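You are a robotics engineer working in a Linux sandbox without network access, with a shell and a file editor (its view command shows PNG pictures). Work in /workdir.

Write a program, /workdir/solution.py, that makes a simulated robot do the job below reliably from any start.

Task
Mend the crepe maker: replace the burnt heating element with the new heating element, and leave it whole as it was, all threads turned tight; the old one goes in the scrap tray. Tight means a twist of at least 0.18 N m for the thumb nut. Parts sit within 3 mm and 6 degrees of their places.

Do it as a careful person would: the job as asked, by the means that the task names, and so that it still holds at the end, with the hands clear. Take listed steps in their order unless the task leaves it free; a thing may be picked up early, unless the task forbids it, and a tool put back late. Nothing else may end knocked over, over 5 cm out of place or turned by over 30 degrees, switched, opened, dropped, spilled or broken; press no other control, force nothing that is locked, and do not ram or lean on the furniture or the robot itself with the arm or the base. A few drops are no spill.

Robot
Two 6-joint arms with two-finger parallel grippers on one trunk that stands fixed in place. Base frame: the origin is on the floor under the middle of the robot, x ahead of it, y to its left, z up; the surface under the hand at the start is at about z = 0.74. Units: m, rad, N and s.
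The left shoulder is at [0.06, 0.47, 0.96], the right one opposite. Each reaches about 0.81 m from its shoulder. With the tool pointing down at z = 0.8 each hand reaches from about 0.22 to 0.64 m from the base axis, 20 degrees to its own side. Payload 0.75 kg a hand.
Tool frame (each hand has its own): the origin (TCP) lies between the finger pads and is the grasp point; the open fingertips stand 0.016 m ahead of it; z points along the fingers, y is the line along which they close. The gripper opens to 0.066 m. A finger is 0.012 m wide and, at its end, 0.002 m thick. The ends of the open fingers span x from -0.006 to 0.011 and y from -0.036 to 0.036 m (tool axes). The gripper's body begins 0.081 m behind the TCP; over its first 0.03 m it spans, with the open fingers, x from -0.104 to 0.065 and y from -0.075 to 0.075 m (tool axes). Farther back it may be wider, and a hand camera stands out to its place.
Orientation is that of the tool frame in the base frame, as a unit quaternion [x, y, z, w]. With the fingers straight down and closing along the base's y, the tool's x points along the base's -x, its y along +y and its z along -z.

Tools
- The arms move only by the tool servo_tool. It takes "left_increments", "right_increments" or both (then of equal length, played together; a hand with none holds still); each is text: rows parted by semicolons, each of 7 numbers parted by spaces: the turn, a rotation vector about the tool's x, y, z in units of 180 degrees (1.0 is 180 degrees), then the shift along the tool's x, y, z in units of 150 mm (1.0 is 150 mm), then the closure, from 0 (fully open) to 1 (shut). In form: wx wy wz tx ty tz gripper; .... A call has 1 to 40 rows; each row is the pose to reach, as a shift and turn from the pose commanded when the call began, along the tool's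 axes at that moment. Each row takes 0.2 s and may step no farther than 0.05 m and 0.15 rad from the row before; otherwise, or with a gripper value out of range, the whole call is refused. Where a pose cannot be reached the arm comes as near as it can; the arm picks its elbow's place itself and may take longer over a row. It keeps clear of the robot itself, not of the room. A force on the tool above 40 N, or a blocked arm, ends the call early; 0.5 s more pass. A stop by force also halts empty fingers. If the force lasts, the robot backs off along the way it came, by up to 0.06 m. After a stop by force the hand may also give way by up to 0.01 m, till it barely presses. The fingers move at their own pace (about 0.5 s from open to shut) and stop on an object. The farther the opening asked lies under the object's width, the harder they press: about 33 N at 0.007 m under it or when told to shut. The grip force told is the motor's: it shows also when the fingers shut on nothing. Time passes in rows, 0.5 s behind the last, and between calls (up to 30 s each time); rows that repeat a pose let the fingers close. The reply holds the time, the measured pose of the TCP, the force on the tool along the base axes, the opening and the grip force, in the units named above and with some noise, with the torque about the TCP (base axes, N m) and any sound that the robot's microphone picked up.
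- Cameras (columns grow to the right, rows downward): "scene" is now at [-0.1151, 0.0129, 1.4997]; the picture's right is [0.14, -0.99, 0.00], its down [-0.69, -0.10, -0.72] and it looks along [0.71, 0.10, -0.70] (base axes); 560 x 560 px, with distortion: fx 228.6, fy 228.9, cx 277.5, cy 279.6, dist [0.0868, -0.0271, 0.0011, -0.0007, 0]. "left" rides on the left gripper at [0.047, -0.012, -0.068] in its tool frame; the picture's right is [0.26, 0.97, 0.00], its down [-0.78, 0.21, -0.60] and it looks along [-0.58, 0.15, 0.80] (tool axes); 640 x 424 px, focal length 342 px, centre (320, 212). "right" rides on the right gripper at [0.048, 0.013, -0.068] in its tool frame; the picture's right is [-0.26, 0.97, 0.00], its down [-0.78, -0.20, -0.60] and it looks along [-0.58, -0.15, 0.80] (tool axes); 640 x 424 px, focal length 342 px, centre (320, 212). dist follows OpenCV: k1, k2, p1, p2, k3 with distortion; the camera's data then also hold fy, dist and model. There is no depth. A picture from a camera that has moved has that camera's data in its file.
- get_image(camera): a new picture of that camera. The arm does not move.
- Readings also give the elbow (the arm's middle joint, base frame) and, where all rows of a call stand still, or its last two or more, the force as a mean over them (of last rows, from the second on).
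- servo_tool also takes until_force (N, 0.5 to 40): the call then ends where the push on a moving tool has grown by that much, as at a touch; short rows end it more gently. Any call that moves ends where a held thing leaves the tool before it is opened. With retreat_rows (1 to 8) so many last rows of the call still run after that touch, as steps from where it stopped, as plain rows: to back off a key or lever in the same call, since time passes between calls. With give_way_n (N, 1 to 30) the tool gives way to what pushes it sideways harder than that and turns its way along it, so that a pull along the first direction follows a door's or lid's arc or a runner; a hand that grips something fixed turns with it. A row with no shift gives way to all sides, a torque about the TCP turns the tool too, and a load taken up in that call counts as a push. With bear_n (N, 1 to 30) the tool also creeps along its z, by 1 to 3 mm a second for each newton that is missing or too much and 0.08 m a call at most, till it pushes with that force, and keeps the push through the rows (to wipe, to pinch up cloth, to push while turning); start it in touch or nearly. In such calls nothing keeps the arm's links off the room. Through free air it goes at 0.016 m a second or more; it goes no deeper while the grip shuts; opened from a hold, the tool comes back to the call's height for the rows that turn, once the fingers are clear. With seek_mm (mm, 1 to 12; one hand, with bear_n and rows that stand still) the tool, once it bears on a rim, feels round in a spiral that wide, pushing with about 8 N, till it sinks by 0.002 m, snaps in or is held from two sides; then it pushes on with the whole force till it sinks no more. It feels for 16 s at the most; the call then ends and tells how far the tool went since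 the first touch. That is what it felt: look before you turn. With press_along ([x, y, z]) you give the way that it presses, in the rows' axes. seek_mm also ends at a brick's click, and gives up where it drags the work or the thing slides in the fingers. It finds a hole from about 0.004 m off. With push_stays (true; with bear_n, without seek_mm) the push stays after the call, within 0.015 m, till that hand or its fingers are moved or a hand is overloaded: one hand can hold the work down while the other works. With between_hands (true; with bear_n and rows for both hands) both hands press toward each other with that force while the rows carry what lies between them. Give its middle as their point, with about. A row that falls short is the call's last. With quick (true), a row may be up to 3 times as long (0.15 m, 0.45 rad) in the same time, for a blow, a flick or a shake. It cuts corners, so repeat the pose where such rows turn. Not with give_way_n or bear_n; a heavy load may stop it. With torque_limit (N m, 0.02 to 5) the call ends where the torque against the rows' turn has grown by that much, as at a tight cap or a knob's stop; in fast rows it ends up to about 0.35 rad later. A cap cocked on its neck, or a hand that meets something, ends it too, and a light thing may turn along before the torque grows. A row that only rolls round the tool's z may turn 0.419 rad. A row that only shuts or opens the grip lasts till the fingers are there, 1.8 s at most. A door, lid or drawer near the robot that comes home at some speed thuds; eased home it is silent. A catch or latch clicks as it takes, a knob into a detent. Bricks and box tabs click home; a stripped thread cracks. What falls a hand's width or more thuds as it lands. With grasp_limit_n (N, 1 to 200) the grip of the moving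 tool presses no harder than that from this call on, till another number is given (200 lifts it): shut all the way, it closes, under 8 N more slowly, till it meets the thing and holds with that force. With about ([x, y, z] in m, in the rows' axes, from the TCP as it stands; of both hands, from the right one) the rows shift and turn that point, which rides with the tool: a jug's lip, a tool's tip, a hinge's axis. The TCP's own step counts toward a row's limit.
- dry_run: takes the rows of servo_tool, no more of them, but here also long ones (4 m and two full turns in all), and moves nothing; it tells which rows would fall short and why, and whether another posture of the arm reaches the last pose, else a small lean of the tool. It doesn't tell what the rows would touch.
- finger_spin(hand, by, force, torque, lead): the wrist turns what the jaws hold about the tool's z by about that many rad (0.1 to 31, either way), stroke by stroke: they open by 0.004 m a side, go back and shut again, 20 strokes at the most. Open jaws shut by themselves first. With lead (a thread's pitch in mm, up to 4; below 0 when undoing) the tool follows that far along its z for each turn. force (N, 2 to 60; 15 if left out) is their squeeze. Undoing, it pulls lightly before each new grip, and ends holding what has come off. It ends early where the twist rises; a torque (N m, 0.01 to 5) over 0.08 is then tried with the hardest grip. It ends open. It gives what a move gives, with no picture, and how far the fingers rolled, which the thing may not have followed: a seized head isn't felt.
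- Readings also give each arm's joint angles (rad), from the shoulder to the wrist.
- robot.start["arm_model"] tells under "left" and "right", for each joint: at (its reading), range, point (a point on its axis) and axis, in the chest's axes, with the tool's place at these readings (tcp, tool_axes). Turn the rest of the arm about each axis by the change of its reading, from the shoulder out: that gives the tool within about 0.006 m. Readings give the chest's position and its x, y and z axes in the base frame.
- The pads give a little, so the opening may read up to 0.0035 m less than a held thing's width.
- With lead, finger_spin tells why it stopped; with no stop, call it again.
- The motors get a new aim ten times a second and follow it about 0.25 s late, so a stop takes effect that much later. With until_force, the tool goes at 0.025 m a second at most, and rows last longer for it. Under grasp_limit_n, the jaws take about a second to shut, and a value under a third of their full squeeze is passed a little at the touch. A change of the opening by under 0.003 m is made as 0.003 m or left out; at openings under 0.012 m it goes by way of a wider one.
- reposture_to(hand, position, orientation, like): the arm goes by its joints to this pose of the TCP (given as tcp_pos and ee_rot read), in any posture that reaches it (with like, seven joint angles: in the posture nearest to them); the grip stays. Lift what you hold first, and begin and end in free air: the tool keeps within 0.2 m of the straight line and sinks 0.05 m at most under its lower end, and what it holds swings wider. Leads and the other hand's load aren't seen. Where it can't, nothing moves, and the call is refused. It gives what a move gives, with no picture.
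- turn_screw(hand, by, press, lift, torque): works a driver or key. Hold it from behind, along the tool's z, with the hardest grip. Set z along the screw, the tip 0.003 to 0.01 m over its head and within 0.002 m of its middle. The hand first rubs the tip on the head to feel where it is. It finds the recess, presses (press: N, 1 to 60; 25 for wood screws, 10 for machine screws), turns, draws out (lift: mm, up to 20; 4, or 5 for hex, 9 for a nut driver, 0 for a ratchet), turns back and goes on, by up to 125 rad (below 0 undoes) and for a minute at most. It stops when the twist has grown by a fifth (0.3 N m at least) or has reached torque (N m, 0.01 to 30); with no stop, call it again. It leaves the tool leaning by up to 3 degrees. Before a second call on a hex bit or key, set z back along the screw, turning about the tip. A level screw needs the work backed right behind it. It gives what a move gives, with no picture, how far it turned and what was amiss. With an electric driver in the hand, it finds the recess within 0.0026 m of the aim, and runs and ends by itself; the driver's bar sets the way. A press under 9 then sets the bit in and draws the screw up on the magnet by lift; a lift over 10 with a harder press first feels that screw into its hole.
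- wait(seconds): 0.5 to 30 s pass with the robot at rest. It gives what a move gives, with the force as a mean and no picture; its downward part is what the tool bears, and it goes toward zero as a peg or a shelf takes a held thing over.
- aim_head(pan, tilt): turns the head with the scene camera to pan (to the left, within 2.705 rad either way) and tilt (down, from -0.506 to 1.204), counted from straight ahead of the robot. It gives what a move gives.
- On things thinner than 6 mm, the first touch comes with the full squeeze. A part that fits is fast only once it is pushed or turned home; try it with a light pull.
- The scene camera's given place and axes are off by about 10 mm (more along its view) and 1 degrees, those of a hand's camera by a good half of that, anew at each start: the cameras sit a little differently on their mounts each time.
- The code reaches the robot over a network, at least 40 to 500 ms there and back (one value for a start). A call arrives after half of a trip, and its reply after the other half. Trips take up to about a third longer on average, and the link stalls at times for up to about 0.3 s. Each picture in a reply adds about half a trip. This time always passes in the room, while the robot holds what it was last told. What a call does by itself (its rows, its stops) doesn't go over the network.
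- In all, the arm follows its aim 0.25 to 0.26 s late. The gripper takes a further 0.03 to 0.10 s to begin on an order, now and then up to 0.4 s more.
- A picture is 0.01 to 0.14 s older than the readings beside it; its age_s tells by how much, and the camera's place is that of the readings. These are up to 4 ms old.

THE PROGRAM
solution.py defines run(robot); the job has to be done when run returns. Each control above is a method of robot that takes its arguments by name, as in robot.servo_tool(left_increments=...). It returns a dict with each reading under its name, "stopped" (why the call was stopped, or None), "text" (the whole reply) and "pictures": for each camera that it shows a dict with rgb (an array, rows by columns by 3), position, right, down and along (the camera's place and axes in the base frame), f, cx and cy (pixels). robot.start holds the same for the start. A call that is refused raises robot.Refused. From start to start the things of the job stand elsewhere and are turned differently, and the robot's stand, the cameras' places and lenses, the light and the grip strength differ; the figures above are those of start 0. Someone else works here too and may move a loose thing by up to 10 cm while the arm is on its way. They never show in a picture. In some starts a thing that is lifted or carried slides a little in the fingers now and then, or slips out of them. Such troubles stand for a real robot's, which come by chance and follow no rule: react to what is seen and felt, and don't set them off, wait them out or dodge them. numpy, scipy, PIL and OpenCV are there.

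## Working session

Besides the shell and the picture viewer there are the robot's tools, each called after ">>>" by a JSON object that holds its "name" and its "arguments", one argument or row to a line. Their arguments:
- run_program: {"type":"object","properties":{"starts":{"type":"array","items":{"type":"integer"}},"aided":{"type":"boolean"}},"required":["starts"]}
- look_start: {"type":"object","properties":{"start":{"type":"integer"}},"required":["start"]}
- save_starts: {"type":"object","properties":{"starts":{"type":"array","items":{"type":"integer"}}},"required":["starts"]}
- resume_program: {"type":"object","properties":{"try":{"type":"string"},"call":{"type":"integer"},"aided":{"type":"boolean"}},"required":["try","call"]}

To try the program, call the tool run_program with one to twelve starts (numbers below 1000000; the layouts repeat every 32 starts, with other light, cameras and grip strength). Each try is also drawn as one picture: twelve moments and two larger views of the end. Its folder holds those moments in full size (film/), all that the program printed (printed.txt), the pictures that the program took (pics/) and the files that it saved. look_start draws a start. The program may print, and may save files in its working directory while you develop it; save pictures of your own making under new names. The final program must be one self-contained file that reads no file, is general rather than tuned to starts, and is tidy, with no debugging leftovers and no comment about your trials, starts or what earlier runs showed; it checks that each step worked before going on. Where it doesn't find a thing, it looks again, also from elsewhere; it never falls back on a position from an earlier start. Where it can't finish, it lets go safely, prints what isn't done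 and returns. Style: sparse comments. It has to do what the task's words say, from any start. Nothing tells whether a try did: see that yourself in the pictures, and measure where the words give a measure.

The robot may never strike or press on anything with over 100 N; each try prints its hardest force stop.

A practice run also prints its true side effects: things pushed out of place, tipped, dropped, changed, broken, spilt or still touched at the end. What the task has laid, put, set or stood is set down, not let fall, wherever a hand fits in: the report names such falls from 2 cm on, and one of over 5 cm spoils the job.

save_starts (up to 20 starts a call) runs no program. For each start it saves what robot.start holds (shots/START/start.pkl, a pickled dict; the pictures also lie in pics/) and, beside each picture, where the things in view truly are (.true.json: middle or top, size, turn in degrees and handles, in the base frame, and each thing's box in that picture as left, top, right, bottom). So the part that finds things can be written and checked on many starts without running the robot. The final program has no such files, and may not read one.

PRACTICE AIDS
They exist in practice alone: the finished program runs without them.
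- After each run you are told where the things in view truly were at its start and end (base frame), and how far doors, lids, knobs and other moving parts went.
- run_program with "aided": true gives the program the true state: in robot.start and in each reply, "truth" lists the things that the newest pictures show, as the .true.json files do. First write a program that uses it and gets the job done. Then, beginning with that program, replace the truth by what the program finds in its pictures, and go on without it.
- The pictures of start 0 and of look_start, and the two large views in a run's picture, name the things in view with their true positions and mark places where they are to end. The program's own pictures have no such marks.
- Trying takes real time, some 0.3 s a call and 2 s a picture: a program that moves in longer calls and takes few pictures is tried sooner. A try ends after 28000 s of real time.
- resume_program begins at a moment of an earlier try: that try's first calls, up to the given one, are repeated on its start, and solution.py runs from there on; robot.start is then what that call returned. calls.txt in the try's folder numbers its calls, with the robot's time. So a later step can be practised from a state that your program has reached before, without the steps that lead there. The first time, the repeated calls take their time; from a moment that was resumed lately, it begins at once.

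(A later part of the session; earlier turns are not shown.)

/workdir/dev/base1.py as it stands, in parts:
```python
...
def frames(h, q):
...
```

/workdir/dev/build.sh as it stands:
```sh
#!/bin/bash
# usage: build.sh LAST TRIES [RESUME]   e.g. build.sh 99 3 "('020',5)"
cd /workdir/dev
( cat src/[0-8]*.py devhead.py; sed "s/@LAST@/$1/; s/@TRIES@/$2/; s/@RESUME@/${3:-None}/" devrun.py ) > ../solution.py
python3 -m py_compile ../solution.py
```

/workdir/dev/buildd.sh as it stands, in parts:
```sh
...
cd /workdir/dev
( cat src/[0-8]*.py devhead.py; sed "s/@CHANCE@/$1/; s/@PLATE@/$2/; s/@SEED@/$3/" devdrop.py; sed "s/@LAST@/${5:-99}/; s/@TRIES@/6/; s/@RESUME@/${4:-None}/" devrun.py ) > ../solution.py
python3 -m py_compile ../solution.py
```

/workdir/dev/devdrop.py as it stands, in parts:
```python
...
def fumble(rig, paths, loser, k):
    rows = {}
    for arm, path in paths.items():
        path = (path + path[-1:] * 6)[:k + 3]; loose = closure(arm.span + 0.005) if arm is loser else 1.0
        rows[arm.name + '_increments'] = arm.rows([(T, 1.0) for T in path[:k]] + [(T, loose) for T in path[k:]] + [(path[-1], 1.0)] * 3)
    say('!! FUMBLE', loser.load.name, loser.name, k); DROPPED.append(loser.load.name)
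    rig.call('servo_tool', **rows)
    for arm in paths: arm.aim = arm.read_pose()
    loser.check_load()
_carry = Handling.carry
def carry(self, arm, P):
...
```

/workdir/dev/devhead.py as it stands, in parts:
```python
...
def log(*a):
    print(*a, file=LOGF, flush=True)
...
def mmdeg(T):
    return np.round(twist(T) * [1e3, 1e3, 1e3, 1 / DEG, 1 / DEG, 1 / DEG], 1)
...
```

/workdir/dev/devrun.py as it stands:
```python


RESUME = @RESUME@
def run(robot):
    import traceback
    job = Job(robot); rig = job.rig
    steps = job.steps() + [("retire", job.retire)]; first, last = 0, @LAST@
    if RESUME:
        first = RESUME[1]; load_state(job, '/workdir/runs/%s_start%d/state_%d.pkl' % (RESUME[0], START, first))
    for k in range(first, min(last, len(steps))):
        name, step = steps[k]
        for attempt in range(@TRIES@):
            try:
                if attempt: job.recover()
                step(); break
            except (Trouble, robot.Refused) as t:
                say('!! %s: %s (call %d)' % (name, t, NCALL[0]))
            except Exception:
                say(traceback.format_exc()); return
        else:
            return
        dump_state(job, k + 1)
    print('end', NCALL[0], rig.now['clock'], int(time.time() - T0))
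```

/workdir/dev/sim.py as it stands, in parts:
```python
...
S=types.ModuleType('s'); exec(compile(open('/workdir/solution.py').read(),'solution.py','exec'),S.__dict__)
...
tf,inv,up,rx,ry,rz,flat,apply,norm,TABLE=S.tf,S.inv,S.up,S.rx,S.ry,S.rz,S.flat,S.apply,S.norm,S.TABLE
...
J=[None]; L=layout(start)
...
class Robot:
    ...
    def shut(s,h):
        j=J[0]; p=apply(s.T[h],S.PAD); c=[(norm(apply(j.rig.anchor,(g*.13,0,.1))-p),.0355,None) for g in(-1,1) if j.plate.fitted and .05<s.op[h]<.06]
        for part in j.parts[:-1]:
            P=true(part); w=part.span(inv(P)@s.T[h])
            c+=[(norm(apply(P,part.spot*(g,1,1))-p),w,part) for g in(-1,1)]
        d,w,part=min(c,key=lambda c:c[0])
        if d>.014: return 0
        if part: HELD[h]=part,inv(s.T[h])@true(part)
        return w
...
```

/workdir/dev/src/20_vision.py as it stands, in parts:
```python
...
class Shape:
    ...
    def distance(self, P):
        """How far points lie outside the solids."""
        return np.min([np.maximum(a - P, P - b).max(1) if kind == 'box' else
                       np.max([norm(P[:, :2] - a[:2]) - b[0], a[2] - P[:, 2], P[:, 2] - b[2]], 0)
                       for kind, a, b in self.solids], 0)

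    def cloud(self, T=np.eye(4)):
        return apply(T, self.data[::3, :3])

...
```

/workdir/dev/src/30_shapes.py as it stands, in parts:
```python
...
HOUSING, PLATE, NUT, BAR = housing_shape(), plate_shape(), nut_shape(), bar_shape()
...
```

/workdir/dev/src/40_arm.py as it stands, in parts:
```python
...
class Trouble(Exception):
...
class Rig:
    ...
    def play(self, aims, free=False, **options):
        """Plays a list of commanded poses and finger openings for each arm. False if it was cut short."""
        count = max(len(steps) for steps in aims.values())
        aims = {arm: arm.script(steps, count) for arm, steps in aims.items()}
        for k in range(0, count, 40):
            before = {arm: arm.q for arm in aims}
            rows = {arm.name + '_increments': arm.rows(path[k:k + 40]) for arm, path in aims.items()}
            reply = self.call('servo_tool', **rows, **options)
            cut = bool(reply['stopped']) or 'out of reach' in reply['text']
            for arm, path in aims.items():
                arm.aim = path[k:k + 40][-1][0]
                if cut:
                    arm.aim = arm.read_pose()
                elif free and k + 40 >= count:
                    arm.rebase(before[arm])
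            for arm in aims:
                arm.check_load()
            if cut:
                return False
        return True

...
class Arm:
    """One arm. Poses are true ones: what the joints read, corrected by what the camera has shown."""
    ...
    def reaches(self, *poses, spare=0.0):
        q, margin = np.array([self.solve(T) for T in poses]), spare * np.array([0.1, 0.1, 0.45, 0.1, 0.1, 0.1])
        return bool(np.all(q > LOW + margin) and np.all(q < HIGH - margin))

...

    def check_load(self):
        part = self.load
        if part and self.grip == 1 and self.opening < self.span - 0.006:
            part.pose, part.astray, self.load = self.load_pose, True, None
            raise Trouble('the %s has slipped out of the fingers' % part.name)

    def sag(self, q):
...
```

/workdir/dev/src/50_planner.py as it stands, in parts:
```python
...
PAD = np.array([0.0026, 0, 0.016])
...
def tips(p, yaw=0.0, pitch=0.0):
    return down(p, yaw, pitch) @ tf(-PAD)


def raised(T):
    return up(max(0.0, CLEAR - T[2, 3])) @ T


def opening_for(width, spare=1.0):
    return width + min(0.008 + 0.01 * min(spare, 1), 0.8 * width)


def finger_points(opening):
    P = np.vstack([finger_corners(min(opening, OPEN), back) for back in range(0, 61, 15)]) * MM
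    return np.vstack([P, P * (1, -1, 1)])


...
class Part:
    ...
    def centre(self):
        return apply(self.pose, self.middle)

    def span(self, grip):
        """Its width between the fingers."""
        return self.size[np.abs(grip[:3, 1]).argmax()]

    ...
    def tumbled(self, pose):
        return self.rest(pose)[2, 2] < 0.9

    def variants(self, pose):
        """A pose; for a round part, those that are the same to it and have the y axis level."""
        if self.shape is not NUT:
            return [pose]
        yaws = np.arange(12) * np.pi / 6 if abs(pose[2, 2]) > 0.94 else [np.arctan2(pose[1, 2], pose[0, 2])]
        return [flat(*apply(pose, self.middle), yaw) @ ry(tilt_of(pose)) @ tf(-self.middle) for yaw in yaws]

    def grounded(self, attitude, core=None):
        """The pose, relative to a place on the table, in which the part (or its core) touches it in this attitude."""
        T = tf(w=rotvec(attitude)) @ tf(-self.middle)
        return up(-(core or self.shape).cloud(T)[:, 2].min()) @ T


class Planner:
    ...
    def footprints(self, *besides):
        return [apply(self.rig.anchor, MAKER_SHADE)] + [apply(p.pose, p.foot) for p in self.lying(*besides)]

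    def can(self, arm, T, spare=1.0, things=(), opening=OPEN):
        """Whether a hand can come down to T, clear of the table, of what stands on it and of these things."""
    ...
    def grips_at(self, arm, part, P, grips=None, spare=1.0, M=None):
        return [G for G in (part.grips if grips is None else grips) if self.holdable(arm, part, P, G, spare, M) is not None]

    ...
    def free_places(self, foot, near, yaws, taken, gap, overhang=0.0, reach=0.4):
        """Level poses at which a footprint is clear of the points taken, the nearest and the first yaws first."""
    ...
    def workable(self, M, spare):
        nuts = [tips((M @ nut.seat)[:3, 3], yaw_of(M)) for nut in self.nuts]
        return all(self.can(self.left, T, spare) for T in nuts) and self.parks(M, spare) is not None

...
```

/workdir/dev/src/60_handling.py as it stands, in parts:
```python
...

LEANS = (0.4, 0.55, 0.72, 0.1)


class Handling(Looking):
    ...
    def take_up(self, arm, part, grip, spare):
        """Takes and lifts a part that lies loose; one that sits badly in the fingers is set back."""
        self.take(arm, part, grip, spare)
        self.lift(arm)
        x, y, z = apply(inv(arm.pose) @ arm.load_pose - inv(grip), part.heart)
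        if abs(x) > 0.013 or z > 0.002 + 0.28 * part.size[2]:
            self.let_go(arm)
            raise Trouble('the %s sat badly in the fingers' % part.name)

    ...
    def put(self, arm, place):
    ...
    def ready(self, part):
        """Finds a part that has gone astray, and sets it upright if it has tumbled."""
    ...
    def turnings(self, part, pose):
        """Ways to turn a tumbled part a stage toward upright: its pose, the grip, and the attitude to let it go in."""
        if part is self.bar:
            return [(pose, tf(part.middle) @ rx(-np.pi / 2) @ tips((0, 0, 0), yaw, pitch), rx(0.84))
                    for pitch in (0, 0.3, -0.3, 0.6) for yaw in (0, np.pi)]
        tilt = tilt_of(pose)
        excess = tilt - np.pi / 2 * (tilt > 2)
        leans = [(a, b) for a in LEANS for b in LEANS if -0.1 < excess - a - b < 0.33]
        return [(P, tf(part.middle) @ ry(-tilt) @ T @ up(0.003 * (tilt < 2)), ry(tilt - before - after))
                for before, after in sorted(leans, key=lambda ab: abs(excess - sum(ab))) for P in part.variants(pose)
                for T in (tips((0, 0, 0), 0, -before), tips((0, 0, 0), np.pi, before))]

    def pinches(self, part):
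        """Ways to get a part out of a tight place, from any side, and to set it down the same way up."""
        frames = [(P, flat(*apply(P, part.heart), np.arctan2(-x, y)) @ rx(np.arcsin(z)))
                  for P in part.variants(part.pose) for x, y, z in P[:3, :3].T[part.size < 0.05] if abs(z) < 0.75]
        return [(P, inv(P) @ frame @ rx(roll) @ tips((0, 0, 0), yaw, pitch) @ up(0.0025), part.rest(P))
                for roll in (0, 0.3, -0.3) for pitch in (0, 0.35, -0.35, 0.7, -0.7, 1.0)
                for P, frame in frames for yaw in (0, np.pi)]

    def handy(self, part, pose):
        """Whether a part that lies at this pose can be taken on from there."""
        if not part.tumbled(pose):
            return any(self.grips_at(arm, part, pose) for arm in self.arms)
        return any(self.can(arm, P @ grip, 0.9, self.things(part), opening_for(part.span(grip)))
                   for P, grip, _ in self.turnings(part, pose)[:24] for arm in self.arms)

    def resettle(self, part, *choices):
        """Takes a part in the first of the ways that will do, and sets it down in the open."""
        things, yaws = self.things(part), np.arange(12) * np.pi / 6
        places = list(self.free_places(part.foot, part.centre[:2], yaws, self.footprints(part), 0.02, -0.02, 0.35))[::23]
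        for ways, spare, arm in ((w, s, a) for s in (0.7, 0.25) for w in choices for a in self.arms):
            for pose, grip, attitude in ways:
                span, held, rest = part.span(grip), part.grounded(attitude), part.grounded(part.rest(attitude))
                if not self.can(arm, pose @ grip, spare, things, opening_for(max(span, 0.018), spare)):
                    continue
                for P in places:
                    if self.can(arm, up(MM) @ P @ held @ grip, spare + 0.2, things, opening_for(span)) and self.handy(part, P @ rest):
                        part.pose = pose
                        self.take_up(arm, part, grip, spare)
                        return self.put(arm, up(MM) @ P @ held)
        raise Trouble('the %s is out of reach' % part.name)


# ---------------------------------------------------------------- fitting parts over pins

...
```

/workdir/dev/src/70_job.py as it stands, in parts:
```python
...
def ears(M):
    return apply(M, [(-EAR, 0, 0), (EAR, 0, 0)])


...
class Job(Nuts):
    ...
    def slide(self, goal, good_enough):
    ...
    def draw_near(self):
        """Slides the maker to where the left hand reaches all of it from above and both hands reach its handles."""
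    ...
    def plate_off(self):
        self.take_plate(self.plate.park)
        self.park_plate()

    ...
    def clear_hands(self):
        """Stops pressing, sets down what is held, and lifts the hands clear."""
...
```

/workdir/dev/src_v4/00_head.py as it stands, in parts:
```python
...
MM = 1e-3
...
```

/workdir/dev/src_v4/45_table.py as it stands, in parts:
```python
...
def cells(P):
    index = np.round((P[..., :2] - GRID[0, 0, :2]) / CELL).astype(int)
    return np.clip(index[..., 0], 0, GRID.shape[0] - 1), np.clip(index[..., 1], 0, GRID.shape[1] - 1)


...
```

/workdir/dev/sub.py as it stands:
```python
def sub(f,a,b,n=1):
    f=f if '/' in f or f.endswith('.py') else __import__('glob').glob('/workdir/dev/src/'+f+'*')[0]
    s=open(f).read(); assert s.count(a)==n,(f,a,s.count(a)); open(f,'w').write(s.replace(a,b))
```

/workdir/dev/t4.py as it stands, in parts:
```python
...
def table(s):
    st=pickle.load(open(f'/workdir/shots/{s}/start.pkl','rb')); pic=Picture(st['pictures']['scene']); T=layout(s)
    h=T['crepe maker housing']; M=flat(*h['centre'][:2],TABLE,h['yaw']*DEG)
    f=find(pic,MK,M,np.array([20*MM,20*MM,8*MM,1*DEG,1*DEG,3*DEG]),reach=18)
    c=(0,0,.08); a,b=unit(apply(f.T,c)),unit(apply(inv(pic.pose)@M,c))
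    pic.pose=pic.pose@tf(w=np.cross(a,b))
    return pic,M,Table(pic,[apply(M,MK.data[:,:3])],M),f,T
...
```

```bash
cd /workdir/dev; export OMP_NUM_THREADS=1; cat > /tmp/post.py <<'E'
j=J[0]; from collections import Counter
name={4:'new',15:'inner',20:'inner',22:'left',26:'right'}[start]; part=next(p for p in j.parts if name in p.name)
def why(arm,T,spare,things,opening):
    if not arm.reaches(T,S.raised(T),S.raised(T@up(-.035)),(T+S.raised(T))/2,spare=spare): return 'reach'
    f=S.finger_points(opening)
    if apply(T,np.vstack([f,S.HAND_CORNERS]))[:,2].min()<TABLE+.0005: return 'table'
    if j.table.room[S.cells(apply(T,S.HAND_RIM))].min()<.012*spare: return 'room'
    for shape,P in things:
        if np.any(shape.distance(apply(inv(P)@T,f))<spare*(.005-.15*f[:,2])): return 'fingers'
        Q=shape.cloud(inv(T)@P)
        if any(((Q>lo-.012*spare)&(Q<hi+.012*spare)).all(1).any() for lo,hi in S.HAND_BOXES): return 'hand'
    return 'ok'
things=j.things(part)
print(part.name,S.mmdeg(inv(j.rig.anchor)@part.pose),'park',S.mmdeg(part.park))
for nm,ways in (('turn',j.turnings(part,part.pose) if part.tumbled(part.pose) else []),('pinch',j.pinches(part)),('grips',[(part.pose,G,None) for G in part.grips])):
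  for arm in j.arms:
    print(nm,arm.name,Counter(why(arm,P@G,.25,things,S.opening_for(max(part.span(G),.018),.25)) for P,G,_ in ways))
E
for s in 4 15 20 22 26; do POST=/tmp/post.py python3 sim.py $s 0.25 2>&1 | tail -7; done
```

```text
new element [-254.5   36.8   -0.5    0.     0.    76.6] park [460. 505. 740.   0.   0.  90.]
turn left Counter()
turn right Counter()
pinch left Counter({'table': 27, 'reach': 21, 'fingers': 14, 'ok': 6, 'hand': 4})
pinch right Counter({'reach': 72})
grips left Counter({'fingers': 8, 'reach': 8})
grips right Counter({'reach': 16})
inner thumb nut [ -37.5   18.8   78.1 -164.3   73.4    0. ] park [595. 610. 740.   0.   0. -90.]
turn left Counter({'fingers': 50, 'reach': 19, 'ok': 3})
turn right Counter({'reach': 72})
pinch left Counter({'fingers': 668, 'reach': 196})
pinch right Counter({'reach': 864})
grips left Counter({'reach': 4})
grips right Counter({'reach': 4})
inner thumb nut [ 58.9  16.5  91.1 -41.4 175.2   0. ] park [535. 415. 740.   0.   0. -90.]
turn left Counter({'fingers': 51, 'reach': 21})
turn right Counter({'reach': 70, 'fingers': 2})
pinch left Counter({'fingers': 648, 'reach': 196, 'ok': 12, 'hand': 8})
pinch right Counter({'reach': 820, 'fingers': 44})
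grips left Counter({'reach': 4})
grips right Counter({'reach': 4})
left thumb nut [-181.5   17.5    5.5  -30.2   38.8   71.5] park [385. 505. 740.   0.   0. -90.]
turn left Counter({'fingers': 10, 'reach': 4})
turn right Counter({'reach': 14})
pinch left Counter({'reach': 50, 'table': 41, 'fingers': 11, 'hand': 6})
pinch right Counter({'reach': 108})
grips left Counter({'fingers': 3, 'reach': 1})
grips right Counter({'reach': 4})
right thumb nut [176.9 -11.    5.5 -41.8  32.   98.8] park [325. 520. 740.   0.   0. -90.]
turn left Counter({'reach': 8, 'fingers': 6})
turn right Counter({'reach': 11, 'fingers': 3})
pinch left Counter({'reach': 67, 'table': 24, 'fingers': 13, 'hand': 4})
pinch right Counter({'reach': 72, 'table': 21, 'fingers': 10, 'hand': 5})
grips left Counter({'reach': 3, 'fingers': 1})
grips right Counter({'reach': 4})
```

```bash
cd /workdir/dev; cat > /tmp/e.py <<'E'
from sub import sub
sub('60','''        return [(P, inv(P) @ frame @ rx(roll) @ tips((0, 0, 0), yaw, pitch) @ up(0.0025), part.rest(P))
''','''        if part.shape is NUT and len(frames) < 6:
            frames += [(frames[0][0], flat(*part.centre, yaw)) for yaw in np.arange(12) * np.pi / 12]
        return [(P, inv(P) @ frame @ rx(roll) @ tips((0, 0, 0), yaw, pitch) @ up(0.0025), part.rest(P))
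''')
sub('60','''        things, yaws = self.things(part), np.arange(12) * np.pi / 6
        places = list(self.free_places(part.foot, part.centre[:2], yaws, self.footprints(part), 0.02, -0.02, 0.35))[::23]
        for ways, spare, arm in ((w, s, a) for s in (0.7, 0.25) for w in choices for a in self.arms):
            for pose, grip, attitude in ways:
                span, held, rest = part.span(grip), part.grounded(attitude), part.grounded(part.rest(attitude))
                if not self.can(arm, pose @ grip, spare, things, opening_for(max(span, 0.018), spare)):
                    continue
                for P in places:
                    if self.can(arm, up(MM) @ P @ held @ grip, spare + 0.2, things, opening_for(span)) and self.handy(part, P @ rest):
                        part.pose = pose
                        self.take_up(arm, part, grip, spare)
                        return self.put(arm, up(MM) @ P @ held)
        raise Trouble('the %s is out of reach' % part.name)
''','''        things, yaws = self.things(part), np.arange(12) * np.pi / 6
        for spare, gap, overhang in ((0.7, 0.02, -0.02), (0.25, 0.02, -0.02), (0.1, 0.008, 0.02 * (part.shape is not NUT))):
            places = list(self.free_places(part.foot, part.centre[:2], yaws, self.footprints(part), gap, overhang, 0.35))
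            places = places[::len(places) // 400 + 1]
            for arm, (pose, grip, attitude) in ((a, way) for ways in choices for a in self.arms for way in ways):
                if not self.can(arm, pose @ grip, spare, things, opening_for(max(part.span(grip), 0.018), spare)):
                    continue
                opening, held, rest = opening_for(part.span(grip)), part.grounded(attitude), part.grounded(part.rest(attitude))
                held = up(MM + np.clip(-apply(held @ grip, finger_points(opening))[:, 2].min(), 0, 0.007)) @ held
                for P in places:
                    if self.can(arm, P @ held @ grip, spare + 0.2, things, opening) and self.handy(part, P @ rest, spare + 0.3):
                        part.pose = pose
                        self.take_up(arm, part, grip, spare)
                        return self.put(arm, P @ held)
        raise Trouble('the %s is out of reach' % part.name)
''')
sub('60','''    def handy(self, part, pose):''','''    def handy(self, part, pose, spare):''')
sub('60','''return any(self.grips_at(arm, part, pose) for arm in self.arms)''','''return any(self.grips_at(arm, part, pose, None, spare) for arm in self.arms)''')
sub('60','''self.can(arm, P @ grip, 0.9, self.things(part), opening_for(part.span(grip)))''','''self.can(arm, P @ grip, spare, self.things(part), opening_for(part.span(grip)))''')
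E
python3 - < /tmp/e.py; ./build.sh 99 6; export OMP_NUM_THREADS=1; for s in 4 15 20 22 26; do echo $s; done | xargs -P2 -I{} python3 sim.py {} 0.25 2>&1 | grep -v "^end" | cut -c1-200
```

```text
4 left out: [] 851 s [517] [183] 2 drops cpu 12
15 left out: [] 1024 s [625] [216] 3 drops cpu 14
22 left out: [] 1067 s [635] [219] 4 drops cpu 15
20 left out: [] 1108 s [637] [226] 9 drops cpu 19
26 left out: [] 1354 s [771] [262] 9 drops cpu 23
```

```bash
cd /workdir/dev; export OMP_NUM_THREADS=1; for seed in 1 2; do seq 0 31 | timeout 280 xargs -P2 -I{} python3 sim.py {} 0.25 $seed 2>&1 | grep -v "^end\|left out: \[\]" | sed 's/(call.*//' | uniq | cut -c1-200; done
```

```text
8 left out: ['new element', 'left thumb nut', 'right thumb nut', 'plate'] 432 s [238] [77] 3 drops cpu 5
6 !! take the inner thumb nut off: the inner thumb nut cannot be set upright 
6 left out: ['new element', 'left thumb nut', 'right thumb nut', 'plate', 'inner thumb nut'] 1033 s [577] [195] 2 drops cpu 51
21 !! put the clamp bar back: the clamp bar is out of reach 
21 left out: ['left thumb nut', 'right thumb nut', 'plate', 'inner thumb nut', 'clamp bar'] 761 s [407] [135] 5 drops cpu 17
28 left out: ['new element', 'left thumb nut', 'right thumb nut', 'plate'] 455 s [251] [81] 3 drops cpu 5
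27 !! put the clamp bar back: the clamp bar is out of reach 
27 left out: ['left thumb nut', 'right thumb nut', 'plate', 'inner thumb nut', 'clamp bar'] 688 s [388] [129] 5 drops cpu 10
6 !! put the clamp bar back: the clamp bar cannot be set upright 
6 left out: ['left thumb nut', 'right thumb nut', 'plate', 'inner thumb nut', 'clamp bar'] 1095 s [676] [229] 4 drops cpu 16
13 !! take the left thumb nut off: the left thumb nut is out of reach 
13 left out: ['new element', 'left thumb nut'] 292 s [130] [42] 2 drops cpu 22
28 !! take the clamp bar off: the clamp bar is out of reach 
28 left out: ['new element', 'left thumb nut', 'right thumb nut', 'plate', 'inner thumb nut', 'clamp bar'] 553 s [276] [94] 4 drops cpu 10
```

```bash
cd /workdir/dev; export OMP_NUM_THREADS=1; cat > /tmp/post.py <<'E'
j=J[0]; from collections import Counter
part=next(p for p in j.parts if DROPS[-1]==p.name)
def why(arm,T,spare,things,opening):
    if not arm.reaches(T,S.raised(T),S.raised(T@up(-.035)),(T+S.raised(T))/2,spare=spare): return 'reach'
    f=S.finger_points(opening)
    if apply(T,np.vstack([f,S.HAND_CORNERS]))[:,2].min()<TABLE+.0005: return 'table'
    if j.table.room[S.cells(apply(T,S.HAND_RIM))].min()<.012*spare: return 'room'
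    for shape,P in things:
        if np.any(shape.distance(apply(inv(P)@T,f))<spare*(.005-.15*f[:,2])): return 'fingers'
        Q=shape.cloud(inv(T)@P)
        if any(((Q>lo-.012*spare)&(Q<hi+.012*spare)).all(1).any() for lo,hi in S.HAND_BOXES): return 'hand'
    return 'ok'
things=j.things(part)
print(part.name,S.mmdeg(inv(j.rig.anchor)@part.pose),S.mmdeg(part.pose),'park',S.mmdeg(part.park))
for nm,ways in (('turn',j.turnings(part,part.pose) if part.tumbled(part.pose) else []),('pinch',j.pinches(part)),('grips',[(part.pose,G,None) for G in part.grips])):
  for arm in j.arms:
    print(nm,arm.name,Counter(why(arm,P@G,.1,things,S.opening_for(max(part.span(G),.018),.1)) for P,G,_ in ways))
os.system('grep "DROP\|found" log.txt | tail -7')
E
for a in "8 0.25 1" "6 0.25 1" "21 0.25 1" "27 0.25 2" "6 0.25 2" "13 0.25 2" "28 0.25 2"; do echo == $a; POST=/tmp/post.py python3 sim.py $a 2>&1 | grep -v '!!' | tail -15; done; python3 sim.py 8 0.25 1 >/dev/null; tail -5 /tmp/sim_start8/log.txt | cut -c1-200
```

```text
== 8 0.25 1
<string>:18: SyntaxWarning: invalid escape sequence '\|'
8 left out: ['new element', 'left thumb nut', 'right thumb nut', 'plate'] 432 s [238] [77] 3 drops cpu 5
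plate [436.5  33.5 119.   -0.7  -0.3   9.8] [ 349.8 -201.7  859.    -0.8    0.4  -90. ] park [ 355. -200.  740.    0.    0.  -90.]
Traceback (most recent call last):
  File "/workdir/dev/sim.py", line 120, in <module>
    if os.environ.get('POST'): exec(open(os.environ['POST']).read())
                               ~~~~^^^^^^^^^^^^^^^^^^^^^^^^^^^^^^^^^
  File "<string>", line 15, in <module>
  File "solution.py", line 1066, in tumbled
    return self.rest(pose)[2, 2] < 0.9
           ~~~~~~~~~^^^^^^
  File "solution.py", line 1063, in rest
    return max(RESTS[self.shape], key=lambda A: A[2, :3] @ pose[2, :3])
               ~~~~~^^^^^^^^^^^^
KeyError: <s.Shape object at 0x7f9e48db3390>
== 6 0.25 1
found inner thumb nut [355.1   9.6 758.1  88.  157.   -0. ]
found inner thumb nut [355.1   9.6 758.1  88.  157.   -0. ]
found inner thumb nut [355.1   9.6 758.1  88.  157.   -0. ]
found inner thumb nut [355.1   9.6 758.1  87.9 157.1  -0. ]
found inner thumb nut [355.1   9.6 758.1  87.9 157.1  -0. ]
found inner thumb nut [355.1   9.6 758.1  87.9 157.1  -0. ]
found inner thumb nut [355.1   9.6 758.1  87.8 157.1  -0. ]
6 left out: ['new element', 'left thumb nut', 'right thumb nut', 'plate', 'inner thumb nut'] 1033 s [577] [195] 2 drops cpu 52
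inner thumb nut [ 233.1  -40.4   19.9 -103.9  146.9    0. ] [355.1   9.6 759.9  46.6 173.8  -0.1] park [400. 610. 740.   0.   0. -90.]
turn left Counter({'reach': 36, 'hand': 24, 'ok': 12})
turn right Counter({'reach': 39, 'hand': 18, 'ok': 13, 'fingers': 2})
pinch left Counter({'reach': 416, 'table': 248, 'hand': 112, 'ok': 88})
pinch right Counter({'reach': 448, 'table': 229, 'ok': 140, 'hand': 43, 'fingers': 4})
grips left Counter({'reach': 4})
grips right Counter({'reach': 4})
== 21 0.25 1
found inner thumb nut [ 556.3  404.1  758.1 -122.2  132.2    0. ]
found inner thumb nut [549.5 622.1 753.7  69.2  69.3 -69.2]
found inner thumb nut [549.4 639.5 740.    0.    0.  -59.6]
DROP burnt element [-98.  34.  64.] tilt 0
found burnt element [499.3 330.5 799.5   0.    0.  -76.7]
DROP clamp bar [-116.   -6.  107.] tilt 70
found clamp bar [463.3 353.5 845.6  71.  -19.7 -56.2]
21 left out: ['left thumb nut', 'right thumb nut', 'plate', 'inner thumb nut', 'clamp bar'] 761 s [407] [135] 5 drops cpu 17
clamp bar [-119.4   -2.6  105.6   61.1   35.8   23.3] [463.3 353.5 845.6  71.  -19.7 -56.2] park [505. 685. 740.   0.   0.   0.]
turn left Counter({'fingers': 5, 'reach': 3})
turn right Counter({'reach': 8})
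pinch left Counter({'fingers': 28, 'reach': 8})
pinch right Counter({'reach': 36})
grips left Counter({'hand': 7, 'ok': 1})
grips right Counter({'reach': 8})
== 27 0.25 2
found right thumb nut [269.5   9.9 753.7 -15.1  89.1  15.1]
found right thumb nut [297.5 -50.4 753.7  -0.   90.    0. ]
found right thumb nut [309.8 -50.9 740.    0.    0.    0.4]
found scrap tray [ 600. -270.  740.    0.    0.    0.]
found scrap tray [ 600. -270.  740.    0.    0.    0.]
found scrap tray [ 600. -270.  740.    0.    0.    0.]
end 626 1082.1999999999998 12
27 left out: [] 1082 s [626] [222] 5 drops cpu 12
right thumb nut [ 18.3 -96.6 109.    0.    0.   74.3] [368.4 104.2 849.    0.    0.    0. ] park [385. 505. 740.   0.   0. -90.]
turn left Counter()
turn right Counter()
pinch left Counter({'fingers': 412, 'reach': 224, 'ok': 220, 'hand': 8})
pinch right Counter({'reach': 684, 'fingers': 136, 'ok': 40, 'hand': 4})
grips left Counter({'ok': 4})
grips right Counter({'reach': 4})
== 6 0.25 2
found clamp bar [366.2 502.9 750.   52.3  90.8  90.8]
found clamp bar [366.2 502.9 750.   52.3  90.8  90.8]
found clamp bar [366.2 503.  750.   52.3  90.8  90.8]
found clamp bar [366.2 503.  750.   52.3  90.8  90.8]
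found clamp bar [366.2 503.  750.   52.3  90.8  90.8]
found clamp bar [366.2 503.  750.   52.4  90.8  90.8]
found clamp bar [366.2 503.  750.   52.4  90.8  90.8]
6 left out: ['left thumb nut', 'right thumb nut', 'plate', 'inner thumb nut', 'clamp bar'] 1095 s [676] [229] 4 drops cpu 17
clamp bar [-254.1 -119.5   11.7   38.3 -103.7 -103.8] [366.2 503.  751.7  52.3  90.7  90.8] park [340. 505. 740.   0.   0. -90.]
turn left Counter({'ok': 7, 'hand': 1})
turn right Counter({'reach': 8})
pinch left Counter({'ok': 14, 'table': 11, 'reach': 7, 'hand': 4})
pinch right Counter({'reach': 36})
grips left Counter({'reach': 8})
grips right Counter({'reach': 8})
== 13 0.25 2
<string>:18: SyntaxWarning: invalid escape sequence '\|'
found new element [ 361.3 -447.8  740.     0.     0.   107. ]
DROP new element [ 296. -121.    4.] tilt 0
found new element [ 298.1 -122.3  739.5    0.     0.   138.7]
DROP left thumb nut [-162.   20.   14.] tilt 46
found left thumb nut [ 356.6  359.6  745.5   55.3   20.  -130.8]
13 left out: ['new element', 'left thumb nut'] 292 s [130] [42] 2 drops cpu 21
left thumb nut [-166.    27.2    5.5   24.4   41.3  -57.6] [ 356.6  359.6  745.5   55.3   20.  -130.8] park [325. 460. 740.   0.   0. -90.]
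turn left Counter({'fingers': 14})
turn right Counter({'reach': 14})
pinch left Counter({'fingers': 206, 'table': 160, 'reach': 146, 'hand': 28})
pinch right Counter({'reach': 540})
grips left Counter({'fingers': 3, 'table': 1})
grips right Counter({'reach': 4})
== 28 0.25 2
found right thumb nut [309.8 -12.3 745.5  35.9  35.8 -84.8]
DROP right thumb nut [-103.  -90.   66.] tilt 180
found right thumb nut [ 328.   352.4  818.1 -172.7   50.6    0. ]
found right thumb nut [309.3 561.8 753.7  69.3  69.3 -69.3]
found right thumb nut [310.  549.9 740.   -0.   -0.  -90. ]
DROP clamp bar [-5. 15. 70.] tilt 90
found clamp bar [416.2 234.5 810.   68.6 -70.3 -70.3]
28 left out: ['new element', 'left thumb nut', 'right thumb nut', 'plate', 'inner thumb nut', 'clamp bar'] 553 s [276] [94] 4 drops cpu 9
clamp bar [-6.  20.1 70.  89.7  8.1  8.1] [416.2 234.5 810.   68.6 -70.3 -70.3] park [295. 505. 740.   0.   0. -90.]
turn left Counter({'fingers': 8})
turn right Counter({'reach': 8})
pinch left Counter({'fingers': 35, 'reach': 1})
pinch right Counter({'reach': 36})
grips left Counter({'table': 5, 'reach': 3})
grips right Counter({'reach': 8})
DROP plate [430.  39.  33.] tilt 0
#237 431.2 servo_ left=8 right=8 L[355.1 -31.8 893.7] F[0, 0, 0] T[0, 0, 0.5] op 0.0/0 R[ 356.8 -368.7  911.9] F[0, 0, 0] T[0, 0, 0.5] op 0.0/0 left the tool  rt5
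** !! lift the plate off: the plate has slipped out of the fingers (call 237)
#238 432.3 servo_ left=2 right=2 L[355.1 -31.8 893.7] F[0, 0, 0] T[0, 0, 0.5] op 0.0/0 R[ 353.7 -369.9  907. ] F[0, 0, 0] T[0, 0, 0.5] op 0.0/0   rt5
** !! lift the plate off: the plate has slipped out of the fingers (call 238)
```

```bash
cd /workdir/dev; cat > /tmp/e.py <<'E'
from sub import sub
sub('40','''            for arm in aims:
                arm.check_load()
''','''            lost = [part for part in map(Arm.lost_load, aims) if part]
            if lost:
                raise Trouble('the %s has slipped out of the fingers' % lost[0].name)
''')
sub('40','''    def check_load(self):
        part = self.load
        if part and self.grip == 1 and self.opening < self.span - 0.006:
            part.pose, part.astray, self.load = self.load_pose, True, None
            raise Trouble('the %s has slipped out of the fingers' % part.name)
''','''    def lost_load(self):
        part = self.load
        if part and self.grip == 1 and self.opening < self.span - 0.006:
            part.pose, part.astray, self.load = self.load_pose, True, None
            return part
        return None
''')
sub('devdrop.py','    loser.check_load()\n','''    part = loser.lost_load()
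    if part: raise Trouble('the %s has slipped out of the fingers' % part.name)
''')
sub('60','''            return [(pose, tf(part.middle) @ rx(-np.pi / 2) @ tips((0, 0, 0), yaw, pitch), rx(0.84))
                    for pitch in (0, 0.3, -0.3, 0.6) for yaw in (0, np.pi)]
''','''            return [(pose, tf(part.middle) @ rx(-np.pi / 2) @ tips((x, 0, 0), yaw, pitch), rx(0.84))
                    for x in ALONG_BAR for pitch in (0, 0.3, -0.3, 0.6) for yaw in (0, np.pi)]
''')
sub('60','''        frames = [(P, flat(*apply(P, part.heart), np.arctan2(-x, y)) @ rx(np.arcsin(z)))
                  for P in part.variants(part.pose) for x, y, z in P[:3, :3].T[part.size < 0.05] if abs(z) < 0.75]
''','''        frames = [(P, flat(*apply(P, part.heart + shift * X), np.arctan2(-x, y)) @ rx(np.arcsin(z)))
                  for shift in (ALONG_BAR if part is self.bar else [0]) for P in part.variants(part.pose)
                  for x, y, z in P[:3, :3].T[part.size < 0.05] if abs(z) < 0.75]
''')
sub('60','''LEANS = (0.4, 0.55, 0.72, 0.1)
''','''LEANS = (0.4, 0.55, 0.72, 0.1)
ALONG_BAR = (0, 0.03, -0.03, 0.065, -0.065)
''')
sub('60','''        x, y, z = apply(inv(arm.pose) @ arm.load_pose - inv(grip), part.heart)
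''','''        x, y, z = apply(inv(arm.pose) @ arm.load_pose @ grip, PAD) - PAD
''')
sub('60','''        """Takes a part in the first of the ways that will do, and sets it down in the open."""
        things, yaws = self.things(part), np.arange(12) * np.pi / 6
        for spare, gap, overhang in ((0.7, 0.02, -0.02), (0.25, 0.02, -0.02), (0.1, 0.008, 0.02 * (part.shape is not NUT))):
            places = list(self.free_places(part.foot, part.centre[:2], yaws, self.footprints(part), gap, overhang, 0.35))
            places = places[::len(places) // 400 + 1]
            for arm, (pose, grip, attitude) in ((a, way) for ways in choices for a in self.arms for way in ways):
''','''        """Takes a part in the first of the ways that will do, and sets it down in the open, toward its park."""
        things, yaws = self.things(part), np.arange(12) * np.pi / 6
        leeways = (0.7, 0.02, -0.02), (0.25, 0.02, -0.02), (0.1, 0.008, 0.02 * (part.shape is not NUT))
        for ways, (spare, gap, overhang) in ((ways, leeway) for ways in choices for leeway in leeways):
            places = list(self.free_places(part.foot, part.park[:2, 3], yaws, self.footprints(part), gap, overhang, 0.9))
            places = [places[int(k)] for k in np.geomspace(1, len(places), 300) - 1] if places else []
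            for arm, (pose, grip, attitude) in ((arm, way) for arm in self.arms for way in ways):
''')
E
python3 - < /tmp/e.py; ./build.sh 99 6; export OMP_NUM_THREADS=1; for seed in 1 2; do seq 0 31 | timeout 285 xargs -P2 -I{} python3 sim.py {} 0.25 $seed 2>&1 | grep -v "^end" | sed 's/(call.*//' | uniq | awk '/left out: \[\]/{n++; t+=$5; d+=$(NF-3); next} {print} END{print n, t/n, d}' | cut -c1-200; done
```

```text
7 !! lay the new element ready: the new element cannot be laid aside 
19 !! put the clamp bar back: the fingers missed the clamp bar 
19 left out: ['left thumb nut', 'right thumb nut', 'plate', 'inner thumb nut', 'clamp bar'] 691 s [374] [130] 6 drops cpu 15
21 !! screw the inner thumb nut tight: the inner thumb nut is out of reach 
21 left out: ['left thumb nut', 'right thumb nut', 'plate', 'inner thumb nut'] 756 s [410] [137] 4 drops cpu 15
27 !! put the clamp bar back: the fingers missed the clamp bar 
27 left out: ['left thumb nut', 'right thumb nut', 'plate', 'inner thumb nut', 'clamp bar'] 745 s [419] [139] 5 drops cpu 13
29 963 128
9 !! put the clamp bar back: the fingers missed the clamp bar 
9 left out: ['left thumb nut', 'right thumb nut', 'plate', 'inner thumb nut', 'clamp bar'] 676 s [382] [126] 3 drops cpu 11
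13 !! take the left thumb nut off: the left thumb nut is out of reach 
13 left out: ['new element', 'left thumb nut'] 292 s [130] [42] 2 drops cpu 25
30 !! put the clamp bar back: the fingers missed the clamp bar 
30 left out: ['left thumb nut', 'right thumb nut', 'plate', 'inner thumb nut', 'clamp bar'] 601 s [329] [115] 5 drops cpu 13
29 962.138 139
```

```bash
cd /workdir/dev; export OMP_NUM_THREADS=1; cat > /tmp/e.py <<'E'
from sub import sub
sub('sim.py','''            c+=[(norm(apply(P,part.spot*(g,1,1))-p),w,part) for g in(-1,1)]
''','''            c+=[(norm(apply(P,part.spot*(g,1,1)+(x,0,0))-p),w,part) for g in(-1,1) for x in((0,.03,-.03,.065,-.065) if part is j.bar else(0,))]
''')
E
python3 - < /tmp/e.py; for a in "19 0.25 1" "27 0.25 1" "9 0.25 2" "30 0.25 2"; do python3 sim.py $a | tail -1; done;  python3 sim.py 7 0.25 1 | tail -3; grep "DROP\|found\|!!" /tmp/sim_start7/log.txt | head -20;  POST=/tmp/post.py python3 sim.py 21 0.25 1 2>&1 | tail -12
```

```text
19 left out: [] 1015 s [590] [212] 8 drops cpu 18
27 left out: [] 1125 s [677] [231] 7 drops cpu 16
9 left out: [] 1016 s [609] [210] 5 drops cpu 12
30 left out: [] 970 s [560] [203] 8 drops cpu 14
7 !! lay the new element ready: the new element cannot be laid aside (call 147)
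end 749 1298.1999999999996 37
7 left out: [] 1298 s [749] [261] 9 drops cpu 37
found new element [ 470.3 -202.8  740.     0.     0.   164. ]
DROP new element [324. -34.   4.] tilt 0
** !! lay the new element ready: the new element has slipped out of the fingers (call 52)
found new element [ 437.3 -108.7  739.5    0.     0.   148. ]
DROP new element [320. -48.   4.] tilt 0
** !! lay the new element ready: the new element has slipped out of the fingers (call 91)
found new element [ 423.1 -105.1  739.5    0.     0.   165.5]
** !! lay the new element ready: the new element cannot be laid aside (call 147)
DROP plate [ 37.  17. 116.] tilt 9
** !! lift the plate off: the plate has slipped out of the fingers (call 225)
found plate [465.1 180.9 823.1  -5.7   7.3 -75.6]
DROP plate [350.   6.  33.] tilt 0
** !! lift the plate off: the plate has slipped out of the fingers (call 236)
found plate [ 479.7 -131.7  740.    -0.    -0.  -103. ]
found plate [ 457.  -231.1  740.     0.     0.   -81.9]
DROP inner thumb nut [-14. -22.  91.] tilt 90
** !! take the inner thumb nut off: the inner thumb nut has slipped out of the fingers (call 311)
found inner thumb nut [427.  241.6 830.7  67.5  70.4 -67.5]
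found inner thumb nut [565.2 583.3 753.7 -69.3  69.3  69.3]
found inner thumb nut [549.7 594.9 740.    0.    0.  119.3]
21 !! screw the inner thumb nut tight: the inner thumb nut is out of reach (call 407)
21 !! screw the inner thumb nut tight: the inner thumb nut is out of reach (call 408)
21 !! screw the inner thumb nut tight: the inner thumb nut is out of reach (call 409)
21 !! screw the inner thumb nut tight: the inner thumb nut is out of reach (call 410)
21 left out: ['left thumb nut', 'right thumb nut', 'plate', 'inner thumb nut'] 756 s [410] [137] 4 drops cpu 13
burnt element [-396.6  136.5   -0.5    0.     0.     1.8] [610.7 626.3 739.5   0.    0.  -89.9] park [610. 625. 740.   0.   0. -90.]
turn left Counter()
turn right Counter()
pinch left Counter({'ok': 27, 'reach': 24, 'table': 20, 'hand': 1})
pinch right Counter({'reach': 72})
grips left Counter({'ok': 16})
grips right Counter({'reach': 16})
```

```bash
cd /workdir/dev; export OMP_NUM_THREADS=1; sed -i 's/DROPS\[-1\]==p.name/"inner" in p.name/' /tmp/post.py; cat >> /tmp/post.py <<'E'
for p in j.parts: print(p.name,p.fitted,p.astray,None if p.pose is None else S.mmdeg(p.pose), None if p.park is None else S.mmdeg(p.park)[[0,1,5]])
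seat=j.seat(part)@rz(pi/2-.8*0+0); print([why(j.left,part.pose@t@part.upright[0],.1,things,S.opening_for(.027,.1)) for t in part.turns]); print(j.table.low,j.table.high)
E
POST=/tmp/post.py python3 sim.py 21 0.25 1 2>&1 | tail -18; sed -n '/call 91/,/call 147/p' /tmp/sim_start7/log.txt | grep "op 25\|parks\|spot" | cut -c1-150 | awk 'NR%1==0' | head -60
```

```text
21 left out: ['left thumb nut', 'right thumb nut', 'plate', 'inner thumb nut'] 756 s [410] [137] 4 drops cpu 13
inner thumb nut [-395.6  150.    -0.     0.     0.   150.9] [624.2 625.  740.    0.    0.   59.2] park [610. 610. 740.   0.   0. -90.]
turn left Counter()
turn right Counter()
pinch left Counter({'reach': 536, 'table': 192, 'ok': 124, 'hand': 12})
pinch right Counter({'reach': 864})
grips left Counter({'reach': 2, 'ok': 2})
grips right Counter({'reach': 4})
plate False False [ 454.9 -202.9  740.     0.     0.   -81.6] [ 460. -200.  -82.]
new element True False [447.5 245.  778.6  -0.8   4.6 -91.8] [475. 505.  90.]
burnt element False False [610.7 626.3 739.5   0.    0.  -89.9] [610. 625. -90.]
clamp bar True False [462.2 233.8 813.4   0.1   0.  -91.8] [ 625.  460. -135.]
left thumb nut False False [ 460.   505.2  740.    -0.    -0.  -150. ] [460. 505. -90.]
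right thumb nut False False [429.2 624.2 740.    0.    0.    0.2] [430. 625. -90.]
inner thumb nut False False [624.2 625.  740.    0.    0.   59.2] [610. 610. -90.]
scrap tray False True [ 700. -270.  740.    0.    0.    0.] None
['reach', 'reach', 'reach', 'reach', 'reach', 'reach', 'reach', 'reach', 'reach', 'reach', 'reach', 'reach']
[ 0.345 -0.65 ] [1.095 0.745]
parks {'plate': [460.0, -230.0, -82.0], 'new element': [430.0, 490.0, 90.0], 'burnt element': [625.0, 475.0, -45.0], 'clamp bar': [490.0, 595.0, 0.0],
spot new element 1.00 200 [ 0. -0. -0. -0. -0. -0.]
spot new element 1.00 200 [ 0.4  0.4 -1.   0.  -0.  -0.1]
parks {'plate': [460.0, -230.0, -82.0], 'new element': [430.0, 490.0, 90.0], 'burnt element': [625.0, 475.0, -45.0], 'clamp bar': [490.0, 595.0, 0.0],
spot new element 1.00 200 [-0.  0.  0. -0. -0. -0.]
#112 218.0 servo_ right=1 R[ 511.9 -114.7  767.2] F[0, 0, 0] T[0, 0, np.float64(0.5)] op 25.7/0   rt19
#113 219.3 servo_ right=3 R[ 512.3 -114.3  798.7] F[0, 0, 0] T[0, 0, np.float64(0.5)] op 25.7/0   rt19
#115 225.6 servo_ right=28 R[338.6 -67.4 783. ] F[0, 0, 0] T[0, 0, np.float64(0.5)] op 25.7/0   rt19
#117 226.9 servo_ right=3 R[339.2 -67.5 768.5] F[0, 0, 0] T[0, 0, np.float64(0.5)] op 25.7/0   rt19
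spot new element 1.00 200 [-0.7 -0.1 -0.5 -0.   0.   0. ]
parks {'plate': [460.0, -230.0, -82.0], 'new element': [430.0, 490.0, 90.0], 'burnt element': [625.0, 475.0, -45.0], 'clamp bar': [490.0, 595.0, 0.0],
spot new element 1.00 200 [ 0.  0. -0. -0.  0.  0.]
#124 238.6 servo_ right=1 R[340.3 -71.  765.6] F[0, 0, 0] T[0, 0, np.float64(0.5)] op 25.7/0   rt21
#125 240.3 servo_ right=5 R[341.  -70.7 796.6] F[0, 0, 0] T[0, 0, np.float64(0.5)] op 25.7/0   rt21
#127 247.2 servo_ right=31 R[423.1 -35.8 780.9] F[0, 0, 0] T[0, 0, np.float64(0.5)] op 25.7/0   rt21
#129 248.5 servo_ right=3 R[423.2 -35.5 766.5] F[0, 0, 0] T[0, 0, np.float64(0.5)] op 25.7/0   rt21
spot new element 1.00 200 [ 0.1  0.1 -0.5 -0.   0.   0. ]
parks {'plate': [460.0, -230.0, -82.0], 'new element': [430.0, 490.0, 90.0], 'burnt element': [625.0, 475.0, -45.0], 'clamp bar': [490.0, 595.0, 0.0],
spot new element 1.00 200 [ 0.  0.  0. -0.  0. -0.]
#139 274.9 servo_ left=1 L[422.6 -35.9 765.6] F[0, 0, 0] T[0, 0, np.float64(0.5)] op 25.7/0   rt22
#140 276.2 servo_ left=3 L[422.5 -35.7 796.2] F[0, 0, 0] T[0, 0, np.float64(0.5)] op 25.7/0   rt22
#142 284.1 servo_ left=36 L[503.9 497.5 781.5] F[0, 0, 0] T[0, 0, np.float64(0.5)] op 25.7/0   rt22
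#144 285.4 servo_ left=3 L[504.1 497.4 766.6] F[0, 0, 0] T[0, 0, np.float64(0.5)] op 25.7/0   rt22
spot new element 1.00 200 [ 0.1  0.1 -0.5  0.   0.   0. ]
```

```bash
cd /workdir/dev; export OMP_NUM_THREADS=1; cat > /tmp/e.py <<'E'
from sub import sub
sub('60','''        for _ in range(4):
            self.ready(part)
            misses = [norm(apply(part.pose @ turn - part.park, part.foot)).max() for turn in part.turns]
            if min(misses) < 0.025:
''','''        for _ in range(6):
            self.ready(part)
            misses = [norm(apply(part.pose @ turn - part.park, part.foot)).max() for turn in part.turns]
            if min(misses) < 0.025 and self.grips_at(self.left, part, part.pose, part.upright, 0.1):
''')
sub('60','''                        return self.put(arm, P @ held)
        raise Trouble('the %s is out of reach' % part.name)
''','''                        return self.put(arm, P @ held)
        self.hemmed_in, part.astray = part, True
        raise Trouble('the %s is out of reach' % part.name)
''')
sub('60','''class Handling(Looking):
''','''class Handling(Looking):
    hemmed_in = None

''')
sub('70','''    def slide_back(self):
''','''    def make_room(self, part):
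        """Slides the maker away from a part that lies too close to it to be taken."""
        M = self.rig.anchor
        x, y, z = apply(inv(M), part.centre)
        way = -np.sign(x) * X if abs(x) - 0.03 > abs(y) else -np.sign(y) * Y
        goal = M @ tf(0.045 * way)
        if self.plate.fitted and z < 0.08 and max(abs(x), abs(y)) < 0.26:
            self.slide(goal, lambda: norm(ears(goal) - ears(self.rig.anchor)).max() < 0.02)

    def slide_back(self):
''')
sub('70','''        self.clear_hands()
        if self.maker_missed:
''','''        self.clear_hands()
        part, self.hemmed_in = self.hemmed_in, None
        if part:
            self.make_room(part)
        if self.maker_missed:
''')
sub('70','''    def plate_off(self):
''','''    def plate_off(self):
        if self.plate.fitted and not self.workable(self.rig.anchor, 0.4):
            self.draw_near()
''')
E
python3 - < /tmp/e.py; ./build.sh 99 6; for a in "21 0.25 1" "13 0.25 2"; do python3 sim.py $a | tail -3; done; grep "DROP\|found\|!!\|slide\|tow" /tmp/sim_start13/log.txt | head -20; for seed in 3 4; do seq 0 31 | timeout 260 xargs -P2 -I{} python3 sim.py {} 0.25 $seed 2>&1 | grep -v "^end" | sed 's/(call.*//' | uniq | awk '/left out: \[\]/{n++; t+=$5; d+=$(NF-3); next} {print} END{print n, t/n, d}' | cut -c1-200; done
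```

```text
end 743 1269.4999999999995 19
21 left out: [] 1269 s [743] [252] 7 drops cpu 19
13 !! take the left thumb nut off: the left thumb nut is out of reach (call 126)
end 670 1134.0999999999983 27
13 left out: [] 1134 s [670] [229] 6 drops cpu 27
slide [427.  55. 740.   0.   0. -71.] [385. 190. 740.   0.   0. -90.]
** tow right 1 157 [-1. -1. -1.] [0, 0, 0] 0.0355
slide [361.  191.5 740.    0.    0.  -79.2] [385. 190. 740.   0.   0. -90.]
found new element [ 361.3 -447.8  740.     0.     0.   107. ]
DROP new element [ 296. -121.    4.] tilt 0
** !! lay the new element ready: the new element has slipped out of the fingers (call 53)
found new element [ 298.1 -122.3  739.5    0.     0.   138.7]
DROP left thumb nut [-162.   20.   14.] tilt 46
** !! take the left thumb nut off: the left thumb nut has slipped out of the fingers (call 121)
found left thumb nut [ 356.6  359.6  745.5   55.3   20.  -130.8]
** !! take the left thumb nut off: the left thumb nut is out of reach (call 126)
slide [361.  191.5 740.    0.    0.  -79.2] [369.4 147.3 740.    0.    0.  -79.2]
** tow left -1 180 [-0.  1. -0.] [0, 0, 0] 0.0355
slide [369.7 146.4 740.    0.    0.  -79.2] [369.4 147.3 740.    0.    0.  -79.2]
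found left thumb nut [ 356.6  359.6  745.5   55.3   20.  -130.8]
found left thumb nut [302.6 456.  745.5 -12.   44.8  28.3]
** !! lift the plate off: the plate has slipped out of the fingers (call 219)
found plate [ 338.6 -304.3  740.     0.     0.   -81.7]
DROP plate [ 414. -107.   33.] tilt 0
** !! lift the plate off: the plate has slipped out of the fingers (call 264)
27 !! take the inner thumb nut off: the inner thumb nut is out of reach 
27 left out: ['new element', 'left thumb nut', 'right thumb nut', 'plate', 'inner thumb nut'] 515 s [257] [87] 3 drops cpu 19
31 958.806 133
0 !! take the right thumb nut off: the right thumb nut cannot be found 
0 left out: ['new element', 'left thumb nut', 'right thumb nut'] 522 s [333] [141] 2 drops cpu 9
31 940.581 136
```

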